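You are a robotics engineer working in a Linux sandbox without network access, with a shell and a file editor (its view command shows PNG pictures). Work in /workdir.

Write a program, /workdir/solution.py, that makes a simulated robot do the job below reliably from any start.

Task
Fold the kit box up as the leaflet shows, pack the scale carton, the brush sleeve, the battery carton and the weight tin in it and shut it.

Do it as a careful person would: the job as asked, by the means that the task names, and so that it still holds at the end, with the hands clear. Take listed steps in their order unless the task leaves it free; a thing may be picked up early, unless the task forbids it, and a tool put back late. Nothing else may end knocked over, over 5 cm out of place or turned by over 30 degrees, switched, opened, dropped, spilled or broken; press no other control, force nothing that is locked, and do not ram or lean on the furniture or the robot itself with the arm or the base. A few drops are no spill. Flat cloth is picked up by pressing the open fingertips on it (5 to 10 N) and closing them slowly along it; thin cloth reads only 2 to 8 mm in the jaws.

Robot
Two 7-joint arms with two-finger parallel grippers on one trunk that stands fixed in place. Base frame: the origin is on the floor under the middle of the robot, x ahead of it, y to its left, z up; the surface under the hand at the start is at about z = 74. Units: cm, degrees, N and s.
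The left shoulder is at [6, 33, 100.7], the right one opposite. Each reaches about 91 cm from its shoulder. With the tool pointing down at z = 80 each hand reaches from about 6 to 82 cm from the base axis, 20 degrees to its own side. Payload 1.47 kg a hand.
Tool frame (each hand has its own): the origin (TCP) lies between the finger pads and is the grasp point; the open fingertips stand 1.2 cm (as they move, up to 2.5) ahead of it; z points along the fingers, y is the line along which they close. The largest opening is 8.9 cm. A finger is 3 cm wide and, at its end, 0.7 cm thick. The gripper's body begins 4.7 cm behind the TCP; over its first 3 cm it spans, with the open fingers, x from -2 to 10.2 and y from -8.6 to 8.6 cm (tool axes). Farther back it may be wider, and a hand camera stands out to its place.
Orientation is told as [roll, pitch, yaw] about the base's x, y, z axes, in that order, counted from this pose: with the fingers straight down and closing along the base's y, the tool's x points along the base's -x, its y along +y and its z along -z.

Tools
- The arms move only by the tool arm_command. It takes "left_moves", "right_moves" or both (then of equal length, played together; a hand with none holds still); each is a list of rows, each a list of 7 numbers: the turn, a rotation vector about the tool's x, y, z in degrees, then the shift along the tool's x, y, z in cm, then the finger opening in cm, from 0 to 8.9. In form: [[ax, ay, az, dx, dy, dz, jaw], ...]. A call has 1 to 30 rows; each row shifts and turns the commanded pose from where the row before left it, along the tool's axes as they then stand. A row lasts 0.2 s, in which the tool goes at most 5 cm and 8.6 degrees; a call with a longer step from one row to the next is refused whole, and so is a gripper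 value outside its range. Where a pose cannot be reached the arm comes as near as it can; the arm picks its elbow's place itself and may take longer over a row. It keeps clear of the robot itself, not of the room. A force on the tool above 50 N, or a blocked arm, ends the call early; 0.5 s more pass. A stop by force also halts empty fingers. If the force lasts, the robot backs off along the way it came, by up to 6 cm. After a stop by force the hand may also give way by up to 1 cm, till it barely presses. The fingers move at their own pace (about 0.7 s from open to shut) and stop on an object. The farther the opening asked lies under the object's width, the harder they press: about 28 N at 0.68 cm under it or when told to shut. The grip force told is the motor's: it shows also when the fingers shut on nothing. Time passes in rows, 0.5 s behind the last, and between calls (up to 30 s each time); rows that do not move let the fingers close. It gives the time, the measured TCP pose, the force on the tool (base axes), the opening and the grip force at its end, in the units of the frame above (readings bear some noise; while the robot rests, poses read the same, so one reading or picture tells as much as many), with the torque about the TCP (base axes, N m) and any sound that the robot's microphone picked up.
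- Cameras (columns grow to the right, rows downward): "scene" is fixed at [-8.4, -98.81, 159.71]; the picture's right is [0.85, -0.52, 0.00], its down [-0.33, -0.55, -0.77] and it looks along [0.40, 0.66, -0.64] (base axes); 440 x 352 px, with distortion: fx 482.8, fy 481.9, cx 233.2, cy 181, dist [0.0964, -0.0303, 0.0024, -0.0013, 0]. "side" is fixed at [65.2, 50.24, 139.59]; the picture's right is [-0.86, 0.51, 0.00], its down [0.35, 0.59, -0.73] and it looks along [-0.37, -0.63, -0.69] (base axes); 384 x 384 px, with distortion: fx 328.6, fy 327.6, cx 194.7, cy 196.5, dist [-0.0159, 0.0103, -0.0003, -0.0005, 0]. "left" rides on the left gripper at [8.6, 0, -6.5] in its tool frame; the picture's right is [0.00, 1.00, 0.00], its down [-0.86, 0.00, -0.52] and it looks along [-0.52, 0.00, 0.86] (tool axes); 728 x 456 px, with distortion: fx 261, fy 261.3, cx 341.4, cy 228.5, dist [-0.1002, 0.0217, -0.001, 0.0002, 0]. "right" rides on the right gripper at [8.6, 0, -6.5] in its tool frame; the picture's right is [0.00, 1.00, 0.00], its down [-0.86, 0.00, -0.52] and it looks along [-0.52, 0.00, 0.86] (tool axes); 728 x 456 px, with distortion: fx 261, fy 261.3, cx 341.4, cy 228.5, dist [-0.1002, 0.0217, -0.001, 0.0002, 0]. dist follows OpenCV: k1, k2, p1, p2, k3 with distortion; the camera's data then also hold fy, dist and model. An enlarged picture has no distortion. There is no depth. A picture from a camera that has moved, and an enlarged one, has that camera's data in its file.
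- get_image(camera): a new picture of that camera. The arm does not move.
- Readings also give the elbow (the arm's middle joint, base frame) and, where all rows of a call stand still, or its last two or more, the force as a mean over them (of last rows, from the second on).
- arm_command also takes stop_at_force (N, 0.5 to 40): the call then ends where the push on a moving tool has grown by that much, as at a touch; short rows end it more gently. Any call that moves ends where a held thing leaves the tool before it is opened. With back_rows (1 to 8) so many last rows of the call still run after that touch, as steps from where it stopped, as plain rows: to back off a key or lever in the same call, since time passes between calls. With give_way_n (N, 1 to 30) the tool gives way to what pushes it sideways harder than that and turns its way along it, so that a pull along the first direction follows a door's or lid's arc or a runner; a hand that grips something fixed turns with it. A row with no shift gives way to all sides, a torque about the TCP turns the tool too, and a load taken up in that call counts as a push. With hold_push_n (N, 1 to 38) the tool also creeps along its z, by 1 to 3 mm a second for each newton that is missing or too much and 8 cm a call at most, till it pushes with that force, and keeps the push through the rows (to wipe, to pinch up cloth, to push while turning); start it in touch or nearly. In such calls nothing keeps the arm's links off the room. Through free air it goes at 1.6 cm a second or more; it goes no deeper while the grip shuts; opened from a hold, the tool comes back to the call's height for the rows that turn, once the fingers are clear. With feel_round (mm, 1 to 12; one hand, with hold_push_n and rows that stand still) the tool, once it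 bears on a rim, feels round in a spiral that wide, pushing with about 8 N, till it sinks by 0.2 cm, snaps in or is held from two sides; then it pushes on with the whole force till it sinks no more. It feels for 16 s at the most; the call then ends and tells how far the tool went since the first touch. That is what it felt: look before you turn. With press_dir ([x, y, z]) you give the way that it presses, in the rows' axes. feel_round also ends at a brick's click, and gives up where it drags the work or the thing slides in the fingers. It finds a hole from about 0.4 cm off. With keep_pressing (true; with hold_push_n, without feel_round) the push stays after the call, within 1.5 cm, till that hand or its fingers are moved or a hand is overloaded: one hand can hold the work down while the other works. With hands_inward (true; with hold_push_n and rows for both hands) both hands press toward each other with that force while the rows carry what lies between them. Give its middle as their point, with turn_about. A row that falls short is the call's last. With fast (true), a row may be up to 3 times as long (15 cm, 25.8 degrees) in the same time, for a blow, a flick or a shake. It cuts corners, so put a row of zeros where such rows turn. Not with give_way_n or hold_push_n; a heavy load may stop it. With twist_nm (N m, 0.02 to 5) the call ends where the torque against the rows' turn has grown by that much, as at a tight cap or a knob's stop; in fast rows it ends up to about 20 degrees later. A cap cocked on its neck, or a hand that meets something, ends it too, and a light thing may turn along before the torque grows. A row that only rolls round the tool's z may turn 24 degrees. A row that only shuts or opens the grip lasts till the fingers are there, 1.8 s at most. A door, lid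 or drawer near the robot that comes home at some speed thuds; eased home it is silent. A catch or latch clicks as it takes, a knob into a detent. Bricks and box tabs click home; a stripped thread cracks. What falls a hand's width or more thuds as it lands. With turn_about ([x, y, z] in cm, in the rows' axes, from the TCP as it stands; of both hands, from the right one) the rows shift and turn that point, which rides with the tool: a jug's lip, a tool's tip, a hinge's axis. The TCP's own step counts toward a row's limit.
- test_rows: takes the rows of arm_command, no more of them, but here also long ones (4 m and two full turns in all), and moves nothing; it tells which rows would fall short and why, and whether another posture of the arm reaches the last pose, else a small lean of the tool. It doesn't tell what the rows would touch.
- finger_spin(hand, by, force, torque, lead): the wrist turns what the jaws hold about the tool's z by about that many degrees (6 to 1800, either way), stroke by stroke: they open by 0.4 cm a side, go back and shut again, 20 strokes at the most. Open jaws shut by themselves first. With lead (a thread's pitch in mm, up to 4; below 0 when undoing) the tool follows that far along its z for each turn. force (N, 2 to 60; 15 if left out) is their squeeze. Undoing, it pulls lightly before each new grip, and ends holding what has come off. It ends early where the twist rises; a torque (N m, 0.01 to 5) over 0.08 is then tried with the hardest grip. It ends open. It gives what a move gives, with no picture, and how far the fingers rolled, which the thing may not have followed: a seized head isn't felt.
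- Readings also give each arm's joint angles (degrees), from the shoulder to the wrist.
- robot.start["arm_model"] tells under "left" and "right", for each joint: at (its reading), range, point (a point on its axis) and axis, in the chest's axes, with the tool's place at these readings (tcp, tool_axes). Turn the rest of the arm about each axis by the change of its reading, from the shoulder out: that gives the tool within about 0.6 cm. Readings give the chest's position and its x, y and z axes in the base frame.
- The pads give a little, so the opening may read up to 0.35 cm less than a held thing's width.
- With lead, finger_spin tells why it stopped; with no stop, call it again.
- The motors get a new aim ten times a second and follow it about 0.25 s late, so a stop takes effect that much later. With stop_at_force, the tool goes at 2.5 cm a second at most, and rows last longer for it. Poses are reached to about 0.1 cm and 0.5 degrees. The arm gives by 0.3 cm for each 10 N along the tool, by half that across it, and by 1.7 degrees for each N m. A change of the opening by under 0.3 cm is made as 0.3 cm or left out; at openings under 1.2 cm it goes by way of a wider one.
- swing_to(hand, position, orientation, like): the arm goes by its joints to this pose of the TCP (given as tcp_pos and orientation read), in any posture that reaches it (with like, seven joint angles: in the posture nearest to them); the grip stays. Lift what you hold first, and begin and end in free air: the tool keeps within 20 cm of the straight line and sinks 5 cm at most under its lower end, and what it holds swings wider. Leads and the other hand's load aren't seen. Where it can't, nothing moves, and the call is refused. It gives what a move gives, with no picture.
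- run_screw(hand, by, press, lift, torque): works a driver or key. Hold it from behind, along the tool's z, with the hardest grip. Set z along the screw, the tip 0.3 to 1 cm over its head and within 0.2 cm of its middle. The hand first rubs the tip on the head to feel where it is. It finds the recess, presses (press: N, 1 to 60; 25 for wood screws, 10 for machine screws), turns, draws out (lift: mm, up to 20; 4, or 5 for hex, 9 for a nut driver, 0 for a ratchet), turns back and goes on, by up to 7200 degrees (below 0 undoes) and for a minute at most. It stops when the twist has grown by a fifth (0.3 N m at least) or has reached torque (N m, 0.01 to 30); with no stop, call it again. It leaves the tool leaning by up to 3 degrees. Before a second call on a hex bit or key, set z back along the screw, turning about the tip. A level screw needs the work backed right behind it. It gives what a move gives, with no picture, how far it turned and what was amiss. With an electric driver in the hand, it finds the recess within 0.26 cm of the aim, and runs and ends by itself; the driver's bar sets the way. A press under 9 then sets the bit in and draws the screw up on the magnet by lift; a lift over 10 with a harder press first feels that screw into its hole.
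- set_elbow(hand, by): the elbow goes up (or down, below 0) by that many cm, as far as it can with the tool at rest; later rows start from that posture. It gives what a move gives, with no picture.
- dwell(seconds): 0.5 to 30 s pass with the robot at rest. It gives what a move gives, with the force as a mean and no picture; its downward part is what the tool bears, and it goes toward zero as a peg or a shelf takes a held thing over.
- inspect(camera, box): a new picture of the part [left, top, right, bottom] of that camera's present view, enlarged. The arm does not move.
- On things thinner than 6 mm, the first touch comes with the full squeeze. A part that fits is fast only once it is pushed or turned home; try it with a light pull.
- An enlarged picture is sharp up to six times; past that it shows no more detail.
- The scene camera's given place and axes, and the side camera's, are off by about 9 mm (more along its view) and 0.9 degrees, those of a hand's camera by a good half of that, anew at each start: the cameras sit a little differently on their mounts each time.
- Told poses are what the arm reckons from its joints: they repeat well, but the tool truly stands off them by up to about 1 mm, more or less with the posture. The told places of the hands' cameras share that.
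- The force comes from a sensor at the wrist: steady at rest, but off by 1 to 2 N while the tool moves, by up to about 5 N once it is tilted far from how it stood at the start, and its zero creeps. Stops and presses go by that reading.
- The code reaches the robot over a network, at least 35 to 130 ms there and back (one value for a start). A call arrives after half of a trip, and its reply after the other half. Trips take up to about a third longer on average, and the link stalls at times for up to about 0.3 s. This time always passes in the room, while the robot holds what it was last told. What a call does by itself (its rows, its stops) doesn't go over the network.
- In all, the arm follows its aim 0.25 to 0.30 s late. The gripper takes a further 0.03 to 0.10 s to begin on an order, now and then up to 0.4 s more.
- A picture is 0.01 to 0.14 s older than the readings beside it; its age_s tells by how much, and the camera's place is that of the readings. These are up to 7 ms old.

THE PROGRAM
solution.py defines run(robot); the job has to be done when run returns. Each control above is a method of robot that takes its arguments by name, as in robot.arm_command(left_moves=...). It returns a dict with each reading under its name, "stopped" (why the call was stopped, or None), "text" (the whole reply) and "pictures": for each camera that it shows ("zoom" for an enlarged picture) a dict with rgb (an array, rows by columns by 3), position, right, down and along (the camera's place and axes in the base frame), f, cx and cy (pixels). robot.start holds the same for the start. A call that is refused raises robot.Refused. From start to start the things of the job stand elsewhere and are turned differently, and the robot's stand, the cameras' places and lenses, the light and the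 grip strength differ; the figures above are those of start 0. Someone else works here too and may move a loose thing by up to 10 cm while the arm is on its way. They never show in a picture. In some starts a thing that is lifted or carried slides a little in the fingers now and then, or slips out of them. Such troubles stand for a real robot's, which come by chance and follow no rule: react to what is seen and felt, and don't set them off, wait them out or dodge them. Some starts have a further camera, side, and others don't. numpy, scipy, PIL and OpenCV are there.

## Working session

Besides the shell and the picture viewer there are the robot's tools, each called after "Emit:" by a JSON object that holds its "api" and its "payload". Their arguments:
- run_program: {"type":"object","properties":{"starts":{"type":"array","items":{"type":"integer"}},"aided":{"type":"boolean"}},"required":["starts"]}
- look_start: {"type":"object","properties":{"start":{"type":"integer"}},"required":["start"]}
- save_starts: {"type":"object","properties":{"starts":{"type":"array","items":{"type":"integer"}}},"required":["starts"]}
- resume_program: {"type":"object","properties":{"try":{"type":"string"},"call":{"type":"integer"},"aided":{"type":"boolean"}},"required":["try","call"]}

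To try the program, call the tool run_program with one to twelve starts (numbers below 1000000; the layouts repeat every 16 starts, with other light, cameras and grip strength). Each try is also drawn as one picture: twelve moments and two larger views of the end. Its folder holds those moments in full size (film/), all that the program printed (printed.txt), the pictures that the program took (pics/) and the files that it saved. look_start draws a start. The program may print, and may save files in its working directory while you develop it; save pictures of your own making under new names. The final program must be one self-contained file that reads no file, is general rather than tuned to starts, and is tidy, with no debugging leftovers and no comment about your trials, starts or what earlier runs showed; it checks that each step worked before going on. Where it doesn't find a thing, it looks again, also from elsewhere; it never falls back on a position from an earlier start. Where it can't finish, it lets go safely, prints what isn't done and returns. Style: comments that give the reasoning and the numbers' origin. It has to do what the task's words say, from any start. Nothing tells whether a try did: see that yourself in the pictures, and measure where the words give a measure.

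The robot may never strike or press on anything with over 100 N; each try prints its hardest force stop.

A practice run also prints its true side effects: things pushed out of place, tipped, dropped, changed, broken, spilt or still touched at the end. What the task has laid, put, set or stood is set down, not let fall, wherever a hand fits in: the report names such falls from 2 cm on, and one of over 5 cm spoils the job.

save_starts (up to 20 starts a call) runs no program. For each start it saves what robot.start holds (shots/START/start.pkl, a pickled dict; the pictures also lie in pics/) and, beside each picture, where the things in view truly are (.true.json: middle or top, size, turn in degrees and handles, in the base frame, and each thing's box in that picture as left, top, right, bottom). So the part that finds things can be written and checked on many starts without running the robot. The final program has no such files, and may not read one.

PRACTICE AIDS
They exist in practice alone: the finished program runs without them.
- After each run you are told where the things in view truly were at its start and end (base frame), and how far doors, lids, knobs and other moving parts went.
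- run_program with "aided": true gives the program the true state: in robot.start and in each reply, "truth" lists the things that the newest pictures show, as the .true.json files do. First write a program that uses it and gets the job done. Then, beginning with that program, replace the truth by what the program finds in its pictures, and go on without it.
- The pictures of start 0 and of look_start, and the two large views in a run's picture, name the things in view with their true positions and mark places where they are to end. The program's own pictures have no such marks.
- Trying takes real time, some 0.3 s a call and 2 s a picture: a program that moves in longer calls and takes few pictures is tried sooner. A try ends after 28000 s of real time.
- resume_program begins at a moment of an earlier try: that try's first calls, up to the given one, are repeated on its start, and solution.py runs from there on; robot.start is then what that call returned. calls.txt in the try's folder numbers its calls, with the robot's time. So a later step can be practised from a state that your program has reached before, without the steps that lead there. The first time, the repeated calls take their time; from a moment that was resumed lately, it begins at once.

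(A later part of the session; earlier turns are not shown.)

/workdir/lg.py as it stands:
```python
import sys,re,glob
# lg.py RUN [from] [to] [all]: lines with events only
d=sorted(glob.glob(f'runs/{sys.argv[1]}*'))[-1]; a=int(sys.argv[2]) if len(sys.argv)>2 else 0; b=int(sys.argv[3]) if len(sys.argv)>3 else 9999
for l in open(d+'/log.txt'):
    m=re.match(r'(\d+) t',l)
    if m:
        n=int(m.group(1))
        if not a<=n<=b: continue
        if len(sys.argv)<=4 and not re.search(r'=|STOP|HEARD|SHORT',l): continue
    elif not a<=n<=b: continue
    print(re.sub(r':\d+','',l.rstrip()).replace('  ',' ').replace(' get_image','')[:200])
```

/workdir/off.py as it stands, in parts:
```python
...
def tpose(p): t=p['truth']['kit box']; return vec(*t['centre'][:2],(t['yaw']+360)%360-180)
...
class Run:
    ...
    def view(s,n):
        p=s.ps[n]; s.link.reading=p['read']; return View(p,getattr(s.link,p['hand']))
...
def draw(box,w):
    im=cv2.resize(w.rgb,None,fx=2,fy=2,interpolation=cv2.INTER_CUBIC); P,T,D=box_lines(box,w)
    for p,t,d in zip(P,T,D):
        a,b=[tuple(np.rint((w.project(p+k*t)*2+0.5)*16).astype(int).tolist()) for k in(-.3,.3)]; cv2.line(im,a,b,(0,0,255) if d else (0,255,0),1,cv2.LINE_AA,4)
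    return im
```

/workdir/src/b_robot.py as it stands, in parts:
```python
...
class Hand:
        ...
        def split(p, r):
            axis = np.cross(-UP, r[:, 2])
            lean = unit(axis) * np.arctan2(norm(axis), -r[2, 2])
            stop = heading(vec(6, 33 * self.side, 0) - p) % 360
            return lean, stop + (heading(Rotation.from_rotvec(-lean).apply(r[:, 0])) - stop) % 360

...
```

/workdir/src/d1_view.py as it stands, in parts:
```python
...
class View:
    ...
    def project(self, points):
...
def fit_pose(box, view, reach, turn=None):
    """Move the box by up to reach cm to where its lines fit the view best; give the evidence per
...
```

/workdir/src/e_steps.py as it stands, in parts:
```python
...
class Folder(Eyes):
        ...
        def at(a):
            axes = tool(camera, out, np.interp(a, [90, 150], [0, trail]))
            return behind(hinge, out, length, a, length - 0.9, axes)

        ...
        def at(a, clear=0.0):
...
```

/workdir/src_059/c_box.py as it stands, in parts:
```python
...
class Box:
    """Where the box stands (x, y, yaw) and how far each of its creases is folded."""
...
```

```bash
cd /workdir; for r in 060_start19 060_start23; do echo $r; grep -E '^  (see|survey)' runs/$r/log.txt | sed 's/  see //; s/ err//' | tr '\n' '|' | sed 's/0\.\([0-9]\)/.\1/g'; echo;  grep -E '^  (angle|PRINT)' runs/$r/log.txt | sed 's/  angle //; s/ true//' | tr '\n' '|'; echo; grep -E '^  thing' runs/$r/log.txt | sed 's/  thing //; s/ err//; s/ carton\| sleeve\| tin//' | tr '\n' '|'; echo; done
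```

```text
060_start19
  survey 45.6,-14.5,-29.2 leaflet [np.float64(73.75), np.float64(.0)] mounts .1,-.2,-.3,-.1,.5,-.6 .4,-.1,-.1,-.3,.3,-.3|38 .34 .0,-.1,-.2|47 .29 .0,-.1,.2 JUMP|52 .31 .1,-.1,.1|61 .29 -.0,-.0,.3|66 .32 .0,-.0,.2|75 .29 .0,-.0,.0|80 .31 -.0,-.1,.1|88 .32 .1,-.0,-.2|100 .29 .0,-.0,.0|112 .28 .1,-.0,-.1|124 .28 .0,-.1,.1|127 .25 -.1,-.0,.4|139 .26 -.0,.0,.5|151 .25 .0,.0,.6|163 .22 .0,-.0,.6|175 .22 .0,-.0,.2|180 .22 .0,-.1,.4|192 .20 .1,-.0,.2|204 .20 .1,-.1,.2|216 .21 -.0,-.1,.2|228 .21 -.1,-.1,.4|233 .22 .0,-.1,.1|245 .20 -.0,-.0,.1|257 .20 -.0,-.1,.1|269 .21 -.1,-.1,-.0|272 .20 -.0,-.1,.1|282 .20 -.1,-.0,.1|285 .24 -.0,-.1,-.3|295 .24 .0,-.1,-.1|303 .22 .1,-.0,.1|311 .23 .0,-.1,.3|321 .22 -.0,-.1,.2|324 .23 -.0,-.1,.2|334 .23 .1,-.2,.3|337 .22 -.0,-.0,.2|349 .21 -.0,-.1,-.0|361 .17 .0,-.1,.1|376 .18 .0,-.1,-.0|401 .14 -.1,-.2,.0|429 .22 -.1,-.2,.0|437 .26 -.1,-.1,.1|449 .23 -.0,-.1,-.2|461 .24 .0,-.1,-.0|473 .25 .0,-.1,-.1|476 .28 .1,-.0,-.1|488 .24 .0,-.0,.3|500 .23 -.0,-.0,.5|512 .25 .0,-.0,-.0|515 .24 .1,-.1,.2|527 .25 .1,-.1,.1|539 .20 .1,-.1,.1|551 .22 .2,-.2,-.0|559 .23 .0,-.1,-.0|567 .23 .1,-.2,-.1|588 .17 -.0,.1,-.4|596 .19 .0,-.1,.0|611 .17 .1,.2,.0|619 .20 .1,-.2,-.0|622 .20 .0,-.2,-.0|637 .20 .1,.2,-.0|645 .20 .1,-.1,-.0|648 .20 .1,-.2,-.0|663 .24 -.1,-.1,-.4|671 .20 .1,-.2,-.1|674 .19 .1,-.2,.0|689 .24 -.1,-.3,-.4|697 .20 .1,-.2,-.4|700 .22 .0,-.1,-.3|708 .18 -.0,-.0,-.3|732 .14 -.1,-.2,.2|735 .19 .0,.1,-.1|
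near side 88 (3.2) 74.1|far side 26 (2.5) 83.5|far side 32 (3.2) 86.6|  PRINT Trying again: the far side does not stay up|far side 32 (2.3) 83.0|far side 29 (3.2) 86.3|  PRINT Trying again: the far side does not stay up|far side 87 (2.7) 83.4|far side 78 (3.9) 79.0|far back ear 86 (1.9) 85.9|near side 83 (4.2) 84.1|near back ear 86 (2.0) 85.8|far side 79 (4.4) 80.5|far front ear 81 (2.4) 82.4|near side 85 (4.4) 85.0|near front ear 81 (2.6) 82.8|  PRINT Trying again: the inner wall does not come down|near wing 85 (2.5) 89.7|far wing 88 (2.4) 89.5|flap 70 (3.8) 69.5|back wall 33 (14.1) -0.0|  PRINT The box is folded, packed and shut.|
board 0.74 -0.1,-0.1 -0|scale -0.54 9.3,-10.8 -5|board 0.73 0.0,-0.0 -0|scale 0.69 -0.1,-0.1 -1|scale 0.64 0.1,-0.0 -0|scale 0.68 0.1,-0.2 0|scale 0.45 -0.0,-0.0 0|brush -0.31 -1.9,-21.5 16|board 0.86 0.0,0.0 -0|brush 0.37 0.1,-0.0 -0|brush 0.55 0.0,-0.0 -0|brush 0.47 0.0,0.1 0|brush 0.54 0.1,-0.0 -0|battery 0.00 -7.1,-21.9 3|board 0.88 -0.0,0.0 -0|battery 0.87 0.0,-0.1 -1|battery 0.14 0.1,-0.1 -0|battery 0.59 -0.1,0.0 1|battery 0.53 0.0,-0.2 -0|weight 0.04 -14.2,-22.8 7|board 0.88 -0.0,0.0 -0|weight 0.91 0.2,-0.2 4|weight 0.76 0.2,-0.1 8|weight 0.88 -0.2,0.0 10|weight 0.98 0.1,-0.1 9|
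060_start23
  survey 46.5,-15.7,1.0 leaflet [np.float64(67.5), np.float64(.06)] mounts -.5,.1,-.2,-.3,-.1,.4 -.1,.2,-.1,.5,-.3,.1|38 .30 -.1,-.2,.1|47 .26 -.0,-.1,.0|52 .31 -.0,-.1,-.1|60 .30 -.1,-.1,-.2|72 .28 -.1,-.1,.1|84 .26 -.0,-.1,-.0|96 .28 .0,-.1,.2|99 .25 -.1,-.2,.5|111 .24 -.1,-.2,.7|123 .24 -.1,-.2,.6|135 .21 -.1,-.2,.5|147 .23 -.1,-.3,.4|150 .20 -.1,-.1,.4|160 .21 -.1,-.1,.2|163 .21 -.1,-.0,.2|173 .22 -.1,-.0,.2|181 .20 -.1,-.1,.7|189 .23 .1,-.1,.2|199 .24 .0,-.0,.3|202 .23 .0,-.0,.3|212 .24 -.0,-.1,.4|215 .23 -.1,-.1,.3|227 .23 -.1,-.1,.4|239 .22 -.1,-.0,.4|254 .21 .0,.1,.0|282 .22 -.0,-.1,-.1|290 .24 -.1,-.1,-.3|302 .20 -.1,-.1,-.2|314 .21 -.0,-.1,-.1|326 .22 -.1,-.1,.3|329 .24 -.1,-.2,.3|341 .20 -.2,-.2,.3|353 .21 -.3,-.2,.5|365 .22 -.2,-.2,.1|368 .23 -.2,-.1,.1|380 .22 -.2,-.2,.1|392 .22 -.2,-.1,.1|404 .24 -.2,-.0,-.2|412 .24 .0,-.1,-.2|420 .21 -.1,-.1,-.3|441 .14 -.1,-.2,-.1 JUMP|449 .20 .0,-.2,-.1|464 .19 .1,-.0,.7|472 .21 -.0,-.2,-.2|475 .21 -.0,-.2,-.2|490 .23 .0,.0,.3|498 .21 .0,-.2,.2|501 .21 .0,-.2,.2|516 .21 -.1,-.2,-.2|524 .21 .0,-.2,.3|527 .21 .1,-.3,.3|542 .23 -.2,-.2,.3|550 .21 -.0,-.2,.1|553 .20 -.0,-.2,.4|561 .13 -.1,-.2,.1|585 .15 -.1,-.1,.6|588 .19 -.0,.0,-.1|
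near side 88 (3.3) 72.5|far side 72 (2.6) 72.0|far side 86 (3.4) 71.9|far side 82 (4.0) 81.3|far back ear 86 (1.9) 85.2|near side 85 (2.8) 84.2|near back ear 85 (2.0) 86.1|far side 83 (4.1) 83.5|far front ear 82 (2.5) 82.3|near side 84 (5.1) 84.8|near front ear 81 (2.8) 81.9|near wing 87 (1.9) 90.4|far wing 87 (2.7) 89.0|flap 71 (4.5) 69.7|back wall 31 (10.6) 31.7|  PRINT The box is folded, packed and shut.|
board 0.64 -0.0,-0.1 1|scale -0.48 -9.5,-5.6 3|board 0.71 -0.0,0.1 1|scale 0.64 0.2,-0.1 1|scale 0.66 0.1,-0.2 -0|scale 0.54 0.0,0.1 1|scale 0.44 0.0,0.0 0|brush -0.23 -2.9,-17.4 12|board 0.84 0.0,-0.2 0|brush 0.65 0.1,0.0 0|brush 0.52 0.1,-0.1 0|brush 0.50 0.0,-0.1 -0|brush 0.57 0.1,-0.1 0|battery 0.07 3.8,-20.3 -0|board 0.86 0.1,0.1 0|battery 0.32 -0.0,-0.0 -0|battery 0.17 0.1,0.0 1|battery 0.59 -0.2,0.0 1|battery 0.39 0.0,-0.0 2|weight 0.01 9.8,-17.7 2|board 0.85 0.1,-0.1 0|weight 0.84 -0.1,-0.1 0|weight 0.69 0.1,-0.1 2|weight 0.92 -0.2,0.0 -1|weight 0.98 0.2,-0.1 -1|
```

```bash
cd /workdir && python3 lg.py 060_start19 112 126 all | cut -c1-130; echo ...; python3 lg.py 060_start19 361 430 | cut -c1-170;  echo; python3 lg.py 060_start23 254 280 | cut -c1-170; python3 lg.py 060_start23 410 446 | cut -c1-170
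```

```text
112 t172 view
 see 112 0.28 err 0.1,-0.0,-0.1
113 t174 push_over R(-17.1 -3.0 9.6) F(0 0 -1) w0.0
114 t174 push_over R(-16.9 -3.0 9.7) F(1 1 -0) w0.0
115 t176 push_over R(-17.0 -3.0 2.7) F(0 1 -0) w0.0
116 t180 push_over R(-11.0 -3.0 6.2) F(-2 -0 -1) w0.0 nside=92
117 t183 push_over R(-6.7 -3.0 5.2) F(-10 -1 9) w0.0 nside=143 nfe=-16 nbe=-16
118 t196 push_over dwell L(-0.1 4.6 3.0) F(1 0 35) w0.0 R(-6.6 -3.0 5.1) F(-7 -1 5) w0.0 nside=146 nfe=-27 nbe=-27 box=53.3,-14.6,
119 t198 push_over R(-10.1 -3.0 7.0) F(2 -2 14) w0.0 nside=100 nfe=-12 nbe=-12
120 t199 push_over R(-12.4 -3.0 6.9) F(-2 -2 13) w0.0 nside=75 box=53.2,-14.6,-1
121 t200 push_over R(-12.7 -3.0 12.3) F(0 0 0) w0.0 nside=74
122 t201 look R(-10.9 -8.0 18.0) F(0 0 0) w0.0
123 t202 look R(-11.0 -8.0 18.0) F(0 1 0) w0.0
124 t202 view
 see 124 0.28 err 0.0,-0.1,0.1
 angle near side 88 (3.2) true 74.1
125 t204 look R(11.0 -7.9 17.9) F(-0 0 -0) w0.0
126 t205 look R(11.0 -8.1 18.0) F(-0 1 0) w0.0
...
 see 361 0.17 err 0.0,-0.1,0.1
365 t731 crease_inner_wall L(0.0 14.7 9.1) F(1 2 -1) w1.5 fw=42 wt=12 iw=2
366 t732 crease_inner_wall L(0.0 14.7 9.0) F(0 3 -0) w0.28 fw=50 wt=6 iw=-3
367 t738 crease_inner_wall L(-0.0 10.0 5.2) F(9 -6 2) w0.32 fw=8 wt=19 iw=104
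368 t747 crease_inner_wall dwell L(-0.1 10.0 5.2) F(6 -4 2) w0.32 R(-0.1 -6.0 2.4) F(-2 1 36) w0.0 iw=105
369 t750 crease_inner_wall L(-0.2 8.5 9.2) F(8 -1 -3) w0.28 fw=45 wt=12 iw=69 bw=2 box=52.7,-14.2,-2/1
370 t754 crease_inner_wall dwell L(-0.2 8.4 9.2) F(6 -0 -3) w0.32 R(-0.1 -6.0 2.5) F(-3 1 36) w0.0 fw=46 iw=68 bw=1
371 t756 crease_inner_wall L(-0.2 11.0 8.6) F(-0 -1 -0) w0.32 fw=32 iw=64 bw=0 box=52.7,-14.2,-2
372 t757 crease_inner_wall L(-0.1 11.0 8.7) F(0 -0 -0) w3.99 fw=22 wt=11 iw=61
 see 376 0.18 err 0.0,-0.1,-0.0
379 t766 roll_front_wall L(4.1 11.1 5.8) F(2 19 6) w8.99 fw=10 wt=19 iw=91 box=52.8,-14.5,-3
380 t770 roll_front_wall L(3.9 5.7 7.9) F(6 3 9) w8.5 fw=83 wt=16 iw=70 nside=83 nfe=88 ffe=88 box=52.9,-14.7,-4
381 t775 roll_front_wall L(3.5 6.3 7.2) F(-3 -2 14) w4.03 fw=89 wt=14 iw=91 nfe=90 fside=82 ffe=97
382 t778 roll_front_wall L(3.5 6.0 6.6) F(-1 -9 14) w2.69 wt=26 iw=111 nside=84 nfe=89 fside=84 ffe=89
383 t779 roll_front_wall L(3.5 6.0 6.5) F(1 -14 14) w2.69 wt=28 iw=112 nside=85 fside=85
384 t785 roll_front_wall dwell L(3.5 6.1 6.5) F(1 -13 14) w2.69 R(0.0 -6.4 2.4) F(-1 -3 35) w0.0 iw=113 nside=86 fside=86 box=52.9,-14.6,-4
385 t790 roll_front_wall dwell L(3.5 6.1 6.5) F(0 -12 15) w2.69 R(0.0 -6.4 2.4) F(-1 -3 35) w0.0 iw=114 box=52.9,-14.6,-3
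386 t796 roll_front_wall dwell L(3.5 6.2 6.5) F(-0 -11 15) w2.69 R(0.0 -6.4 2.4) F(-1 -2 35) w0.0 fw=88 nside=87 fside=87
388 t807 roll_front_wall dwell L(3.5 6.2 6.5) F(-1 -10 16) w2.69 R(0.1 -6.3 2.4) F(-1 -2 35) w0.0 nside=88 fside=88
389 t813 roll_front_wall dwell L(3.5 6.3 6.5) F(-1 -9 16) w2.69 R(0.1 -6.3 2.4) F(-0 -2 35) w0.0 iw=115
390 t818 roll_front_wall dwell L(3.5 6.3 6.5) F(-1 -9 16) w2.69 R(0.1 -6.3 2.4) F(-0 -2 34) w0.0 box=52.9,-14.5,-3
391 t824 roll_front_wall dwell L(3.5 6.3 6.5) F(-1 -9 16) w2.69 R(0.1 -6.3 2.4) F(-0 -2 35) w0.0 fw=87 nside=89 fside=89
396 t848 roll_front_wall L(3.5 6.3 6.9) F(-1 1 4) w6.19 fw=72 wt=20 iw=96 nside=88 nfe=88 fside=87 ffe=88
 PRINT Trying again: the inner wall does not come down
397 t849 attempt L(4.2 7.4 8.2) F(0 0 1) w6.05 fw=49 wt=15 iw=75 nside=87 nfe=85 fside=84 ffe=82
398 t852 attempt L(4.0 7.5 21.8) F(0 -0 -1) w5.95 fw=43 iw=69 nfe=83
399 t854 look L(0.2 12.0 18.1) F(1 -0 -0) w5.95 wt=14
 see 401 0.14 err -0.1,-0.2,0.0
405 t865 roll_front_wall L(3.3 5.7 7.2) F(1 3 -1) w8.89 fw=87 nside=85 nfe=89 fside=82 ffe=89
406 t870 roll_front_wall L(3.4 6.8 6.2) F(-0 -0 2) w3.85 fw=88 wt=19 iw=102 nside=84 fside=83 box=53.1,-14.9,-5 STOP row 19 (left hand): the held thing left the tool
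407 t871 roll_front_wall L(3.4 6.8 6.1) F(-1 -0 2) w3.88 wt=20
408 t874 roll_front_wall L(3.5 6.6 5.8) F(2 -7 7) w2.27 fw=90 wt=33 iw=117 nside=86 nfe=90 fside=86 ffe=90 box=53.1,-14.8,-5
409 t876 roll_front_wall L(3.4 7.0 5.4) F(0 -5 4) w1.29 wt=48 iw=123 nside=87 fside=87 box=53.1,-14.7,-5
410 t878 let_go R(-0.5 -5.9 2.5) F(2 -0 4) w0.0 wt=54 iw=122 box=53.1,-14.7,-4
411 t879 let_go R(-0.7 -5.8 4.3) F(-1 1 -0) w0.0 wt=55 iw=121 nside=88 fside=88 box=53.5,-14.5,-3
412 t880 let_go R(-0.8 -5.8 15.3) F(-1 1 0) w0.0 wt=56
413 t884 press_tabs_home R(-9.0 -6.0 18.0) F(-0 1 1) w0.0 wt=57 iw=120
416 t890 press_tabs_home R(-6.4 7.1 8.0) F(-3 -1 10) w0.0 wt=58
417 t892 press_tabs_home R(-6.3 7.1 7.9) F(-6 -1 19) w0.0 wt=62 iw=118 bw=-1 box=53.6,-14.5,-3
418 t894 press_tabs_home R(-6.3 7.1 7.7) F(-7 -2 23) w0.0 wt=80 iw=100 bw=0 nside=89 fside=89 HEARD click, click
419 t894 press_tabs_home R(-6.4 7.1 8.8) F(-0 1 0) w0.0 box=53.4,-14.7,-3
420 t896 press_tabs_home R(-10.4 7.1 12.8) F(-0 1 0) w0.0 box=53.5,-14.7,-3
424 t905 draw_tray L(3.0 17.4 5.2) F(0 -0 -0) w0.94 box=53.4,-4.7,-3
425 t906 draw_tray L(3.5 7.4 5.0) F(0 -0 -0) w3.95 wt=78 iw=101 box=53.5,-4.6,-3
 see 429 0.22 err -0.1,-0.2,0.0

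 see 254 0.21 err 0.0,0.1,0.0
257 t526 roll_front_wall L(3.4 9.6 5.6) F(0 -0 -1) w8.89 wt=7
258 t530 roll_front_wall L(3.4 5.8 7.2) F(0 4 -0) w8.89 fw=81 nside=82 nfe=88 fside=82 ffe=88
259 t535 roll_front_wall L(3.5 6.7 6.4) F(-1 -2 4) w3.94 fw=87 wt=11 iw=106 nside=83 nfe=89 fside=83 ffe=89 box=45.9,-17,-1
260 t537 roll_front_wall L(3.5 6.5 5.8) F(1 -8 4) w2.22 fw=90 wt=27 iw=123 nside=86 nfe=90 fside=86 ffe=90
261 t539 roll_front_wall L(3.5 6.8 5.6) F(2 -8 4) w1.56 wt=40 iw=124 nside=87 fside=87 box=45.9,-16.9,-1
262 t545 roll_front_wall dwell L(3.5 7.1 5.3) F(1 -4 3) w1.05 R(-0.0 -6.4 2.3) F(-0 -2 33) w0.0 wt=56 iw=121 nside=88 fside=88
263 t546 let_go R(-0.8 -6.1 2.4) F(1 -0 2) w0.0 wt=57 iw=120 box=45.8,-16.8,-1
265 t548 let_go R(-0.8 -6.1 15.3) F(-0 0 0) w0.0 box=45.9,-16.8,0
266 t553 press_tabs_home R(-9.0 -6.0 18.0) F(-0 1 1) w0.0 wt=58
267 t554 press_tabs_home R(-9.0 -6.0 18.0) F(-0 0 0) w0.0 box=45.9,-16.7,0
269 t558 press_tabs_home R(-6.5 7.2 8.0) F(-3 -2 11) w0.0 wt=59 iw=119 bw=-1
270 t560 press_tabs_home R(-6.4 7.2 8.0) F(-5 -3 19) w0.0 wt=64 iw=116 box=45.9,-16.7,0/1
271 t561 press_tabs_home R(-6.4 7.3 7.8) F(-7 -4 25) w0.0 wt=80 iw=100 nside=89 fside=89 HEARD click, click
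272 t562 press_tabs_home R(-6.4 7.2 9.0) F(-0 0 0) w0.0 bw=0 box=45.9,-16.6,0
273 t563 press_tabs_home R(-10.4 7.2 13.1) F(-0 1 0) w0.0 box=46,-16.6,0
277 t573 draw_tray L(3.6 16.9 5.1) F(0 -1 -1) w0.97 box=46,-7.1,0
278 t574 draw_tray L(3.6 7.4 5.1) F(0 -1 -1) w3.98 wt=79
 see 412 0.24 err 0.0,-0.1,-0.2
416 t831 hold L(3.1 6.7 8.4) F(-12 5 34) w0.0 wt=91 iw=89 box=46,-7.2,0
417 t832 hold L(3.1 6.7 8.3) F(-5 0 35) w0.0 wt=93 iw=88 nside=90 fside=90
418 t835 look R(0.0 -22.1 22.0) F(-0 0 0) w0.0 wt=94 iw=86
 see 420 0.21 err -0.1,-0.1,-0.3
425 t845 raise_back_wall R(-2.1 -28.3 4.5) F(-1 3 2) w0.31 flap=74
426 t849 raise_back_wall R(-2.1 -16.8 19.8) F(-1 -0 -1) w0.27 lid=12 flap=67 box=46.1,-7.2,0/1
427 t853 raise_back_wall dwell L(3.2 6.9 8.3) F(-4 0 35) w0.0 lid=11
428 t855 raise_back_wall R(-2.0 -24.6 13.2) F(1 4 -1) w0.31 lid=2 flap=71 box=46.1,-7.2,0
429 t856 raise_back_wall R(-2.1 -24.7 13.2) F(-0 1 0) w4.02 lid=0 flap=70
433 t861 push_lid R(-3.5 -29.9 3.9) F(-0 0 1) w0.0 lid=-2 flap=84
434 t868 push_lid R(-3.4 -8.0 19.1) F(-0 -0 1) w0.0 wt=93 lid=7 flap=70 fbe=88 box=46.8,-3.1,0/7 scale=54.6,13.3,75.9,-90,0 battery=40.6,14.2,75.7,-90,0
435 t869 push_lid R(-3.4 -5.2 18.5) F(0 -0 1) w0.0 bw=75 lid=8 box=46.9,-3.1,0/10
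437 t882 raise_back_wall R(-3.4 -24.3 12.1) F(-0 1 0) w0.0 lid=1 fbe=85 box=46.9,-3.1,0
438 t883 raise_back_wall R(-3.4 -24.3 18.1) F(-0 1 0) w0.0 bw=32
 see 441 0.14 err -0.1,-0.2,-0.1 JUMP
 angle back wall 31 (10.6) true 31.7
```

```bash
cd /workdir && cat > t15.py <<'E'
from off import *
ims=[]
for a in sys.argv[1:]:
    name,n=a.split(':'); n=int(n); r=Run(name); p=r.ps[n]; getattr(r.link,p['hand']).mount=p['mount']; w=r.view(n)
    b=Box(tpose(p)); b.angles.update(p['state'][1]); fit_pose(b,w,1)
    im=draw(b,w); c=np.rint(w.project(b.at(*([0,0,3] if n>0 else 0)))*2).astype(int); x0=int(np.clip(c[0]-364,0,728)); y0=int(np.clip(c[1]-260,0,456)); ims.append(im[y0:y0+456,x0:x0+728])
W=Image.new('RGB',(728*min(2,len(ims)),456*((len(ims)+1)//2)))
for k,im in enumerate(ims): W.paste(Image.fromarray(im),(k%2*728,k//2*456))
W.save('v/m.png')
E
python3 t15.py 060_start19:163 060_start23:135 060_start19:732 060_start19:735
```

```text
(no output)
```

View /workdir/v/m.png

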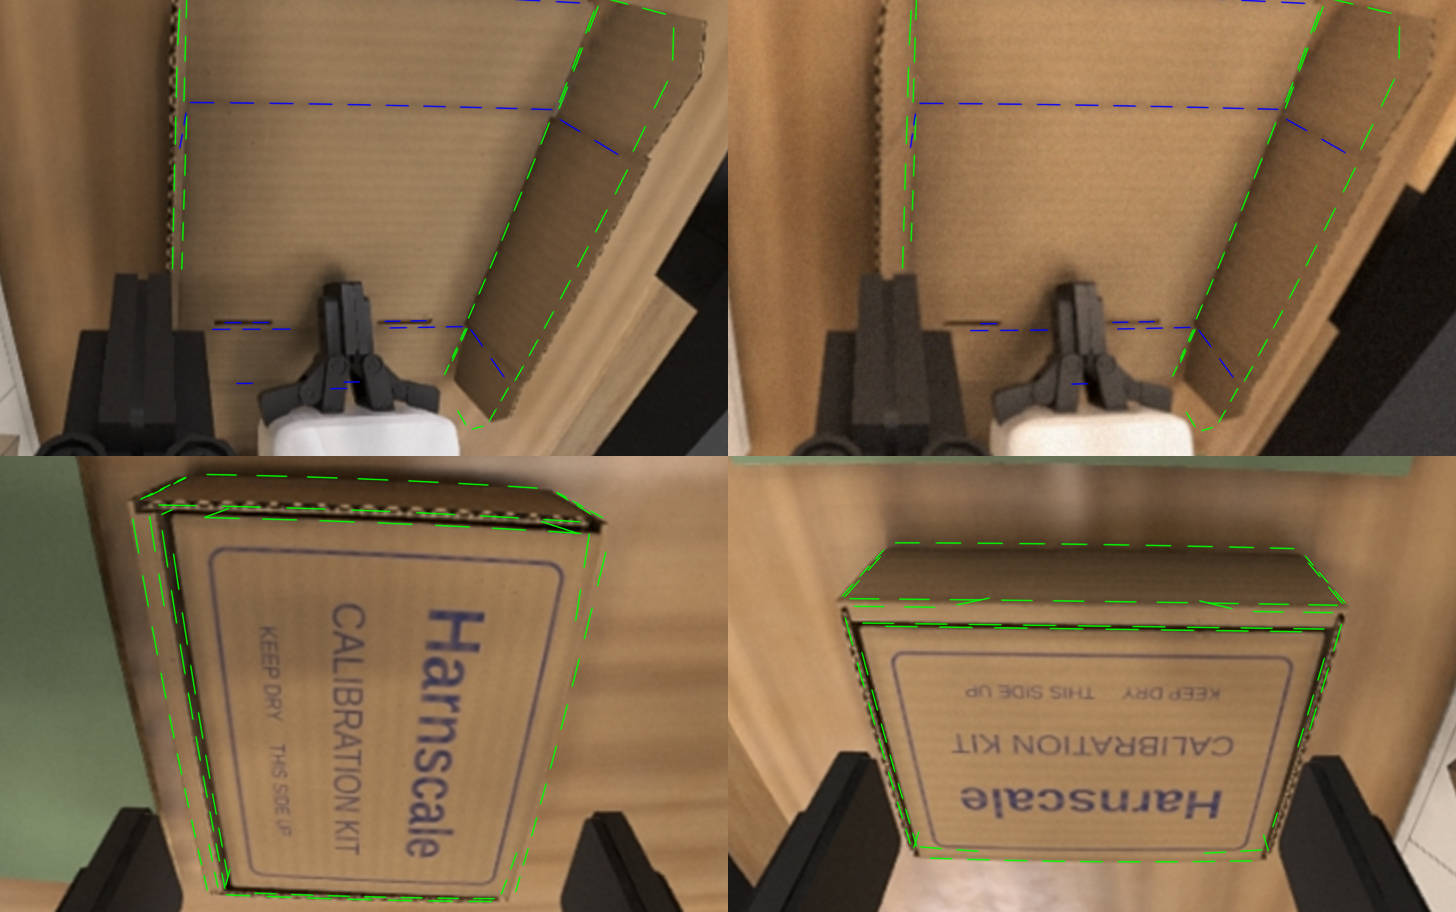

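```bash
cd /workdir && python3 lg.py 060_start23 413 446 all | cut -c1-150; python3 lg.py 060_start19 556 592 | cut -c1-150;  python3 lg.py 060_start19 700 742 | sed 's/ scale=.*//' | cut -c1-150
```

```text
413 t824 hold L(3.0 7.0 17.4) F(-0 -1 -1) w0.0
414 t824 hold L(3.0 7.0 17.4) F(-0 -1 -0) w0.0
415 t828 hold L(3.0 7.0 9.1) F(-0 -1 -0) w0.0
416 t831 hold L(3.1 6.7 8.4) F(-12 5 34) w0.0 wt=91 iw=89 box=46,-7.2,0
417 t832 hold L(3.1 6.7 8.3) F(-5 0 35) w0.0 wt=93 iw=88 nside=90 fside=90
418 t835 look R(0.0 -22.1 22.0) F(-0 0 0) w0.0 wt=94 iw=86
419 t836 look R(0.0 -22.0 22.0) F(-0 1 0) w0.0
420 t836 view
 see 420 0.21 err -0.1,-0.1,-0.3
421 t840 raise_back_wall R(-1.9 -30.0 11.2) F(-0 0 0) w6.01
422 t841 raise_back_wall R(-2.1 -30.2 11.1) F(-0 1 0) w6.01
423 t842 raise_back_wall R(-2.2 -28.6 5.3) F(-0 1 0) w6.01
424 t844 raise_back_wall R(-2.1 -28.4 4.4) F(-1 0 1) w1.52
425 t845 raise_back_wall R(-2.1 -28.3 4.5) F(-1 3 2) w0.31 flap=74
426 t849 raise_back_wall R(-2.1 -16.8 19.8) F(-1 -0 -1) w0.27 lid=12 flap=67 box=46.1,-7.2,0/1
427 t853 raise_back_wall dwell L(3.2 6.9 8.3) F(-4 0 35) w0.0 lid=11
428 t855 raise_back_wall R(-2.0 -24.6 13.2) F(1 4 -1) w0.31 lid=2 flap=71 box=46.1,-7.2,0
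429 t856 raise_back_wall R(-2.1 -24.7 13.2) F(-0 1 0) w4.02 lid=0 flap=70
430 t857 raise_back_wall R(-2.1 -24.0 18.2) F(-0 1 0) w4.02
431 t858 push_lid R(-3.6 -29.8 12.9) F(-0 1 0) w0.0
432 t859 push_lid R(-3.4 -29.8 13.0) F(-1 1 0) w0.0
433 t861 push_lid R(-3.5 -29.9 3.9) F(-0 0 1) w0.0 lid=-2 flap=84
434 t868 push_lid R(-3.4 -8.0 19.1) F(-0 -0 1) w0.0 wt=93 lid=7 flap=70 fbe=88 box=46.8,-3.1,0/7 scale=54.6,13.3,75.9,-90,0 battery=40.6,14.2,75.7,-90
435 t869 push_lid R(-3.4 -5.2 18.5) F(0 -0 1) w0.0 bw=75 lid=8 box=46.9,-3.1,0/10
436 t880 raise_back_wall dwell
437 t882 raise_back_wall R(-3.4 -24.3 12.1) F(-0 1 0) w0.0 lid=1 fbe=85 box=46.9,-3.1,0
438 t883 raise_back_wall R(-3.4 -24.3 18.1) F(-0 1 0) w0.0 bw=32
439 t884 look R(3.1 -18.0 28.0) F(-0 1 0) w0.0
440 t885 look R(3.1 -18.1 28.0) F(-0 1 0) w0.0
441 t885 view
 see 441 0.14 err -0.1,-0.2,-0.1 JUMP
 angle back wall 31 (10.6) true 31.7
442 t888 raise_back_wall R(-4.0 -32.0 25.9) F(-1 1 1) w0.0
443 t889 raise_back_wall R(-3.9 -32.0 26.0) F(0 1 1) w0.0
444 t891 let_go L(1.6 3.3 4.4) F(0 -1 -0) w0.0
445 t892 let_go L(1.5 3.3 6.3) F(0 -0 -0) w0.0
446 t894 let_go L(1.6 3.3 17.3) F(0 -0 -1) w0.0
 see 559 0.23 err 0.0,-0.1,-0.0
563 t1164 hold L(3.2 6.7 8.4) F(-8 5 34) w0.0 wt=88 iw=92 box=53.7,-4.7,-3
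564 t1165 hold L(3.2 6.7 8.4) F(-1 1 34) w0.0 wt=90 iw=91
565 t1167 look R(0.0 -22.0 22.0) F(-1 1 0) w0.0 iw=90
567 t1168 view wt=91
 see 567 0.23 err 0.1,-0.2,-0.1
568 t1169 raise_back_wall R(-2.0 -30.1 11.2) F(-1 1 1) w5.98 iw=89
570 t1171 raise_back_wall R(-2.0 -28.7 5.3) F(-1 1 0) w5.98 wt=92 fside=90
571 t1172 raise_back_wall R(-2.0 -28.5 4.4) F(-1 1 1) w1.5 iw=88
572 t1173 raise_back_wall R(-1.9 -28.2 4.5) F(-0 6 2) w0.32 flap=74
573 t1178 raise_back_wall R(-2.0 -16.8 19.5) F(-1 -0 -0) w0.28 wt=94 iw=86 lid=12 flap=68 box=53.7,-4.7,-3/1
575 t1183 raise_back_wall R(-2.0 -24.6 13.2) F(-1 5 -1) w0.28 lid=2 flap=72 box=53.7,-4.8,-3/1
576 t1184 raise_back_wall R(-1.9 -24.7 13.2) F(-1 1 0) w3.99 lid=0 flap=70 box=53.7,-4.8,-3
577 t1185 raise_back_wall R(-2.0 -24.0 18.0) F(-1 1 0) w3.99 nside=90
580 t1189 push_lid R(-3.4 -29.8 3.9) F(-0 0 0) w0.0 lid=-2 flap=84
581 t1196 push_lid R(-3.4 -8.0 19.1) F(-1 0 -0) w0.0 lid=13 flap=70 box=53.7,-4.7,-3
582 t1197 push_lid R(-3.3 -5.2 18.5) F(-1 -1 -0) w0.0 lid=18
584 t1210 raise_back_wall R(-3.4 -24.3 12.1) F(0 0 1) w0.0 lid=7 flap=93
585 t1211 raise_back_wall R(-3.4 -24.3 18.1) F(-0 1 0) w0.0 flap=70
 see 588 0.17 err -0.0,0.1,-0.4
 angle back wall 33 (14.1) true -0.0
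591 t1220 let_go L(2.6 7.0 8.4) F(1 -1 5) w0.0 wt=93 box=53.2,-4.4,-3
 see 700 0.22 err 0.0,-0.1,-0.3
704 t1388 hold L(3.0 6.8 8.3) F(-12 6 35) w0.0 wt=94 box=53.3,-4.5,-3
705 t1389 hold L(3.0 6.9 8.3) F(-3 1 35) w0.0 weight=59.4,-3.2,75.2,-8,0
 see 708 0.18 err -0.0,-0.0,-0.3
712 t1404 push_lid R(-3.4 -8.4 19.2) F(-1 0 0) w0.0 lid=12
714 t1408 shut R(-3.4 -2.7 17.3) F(-1 0 1) w0.0 lid=32
715 t1409 shut L(2.6 7.2 8.4) F(2 -1 4) w0.0 lid=31 box=53,-4.1,-3
717 t1413 shut L(2.9 12.9 8.2) F(0 -1 0) w0.0
718 t1417 shut R(-3.3 0.7 12.0) F(-0 0 1) w0.0 bw=90 lid=64 box=53,-3.9,-4
719 t1420 shut L(2.9 7.8 8.2) F(1 2 -0) w0.0 lid=63 flap=114 fwing=89
720 t1422 shut R(-3.2 1.2 10.2) F(-3 -3 8) w0.0 lid=76 box=53.1,-3.9,-5 brush=55,-4.3,75.1,85,0 battery=58.6,-7.9,75.1,-4,0 weight=59.2,-2.8,75.2,-10,
721 t1424 shut L(2.9 12.0 8.2) F(-0 -1 -0) w0.0 lid=79 flap=96 nbe=90
722 t1426 shut L(3.0 18.1 16.3) F(0 -0 -0) w0.0 bw=89 lid=80
723 t1427 shut R(-3.3 1.6 7.6) F(-1 1 1) w0.0 lid=93 flap=87
725 t1443 shut R(-3.3 1.6 9.7) F(-1 1 0) w0.0 bw=88 lid=94 flap=86
730 t1453 look L(3.9 0.1 16.0) F(-0 -1 0) w8.89 fbe=90
 see 732 0.14 err -0.1,-0.2,0.2
 see 735 0.19 err 0.0,0.1,-0.1
 PRINT The box is folded, packed and shut.
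```

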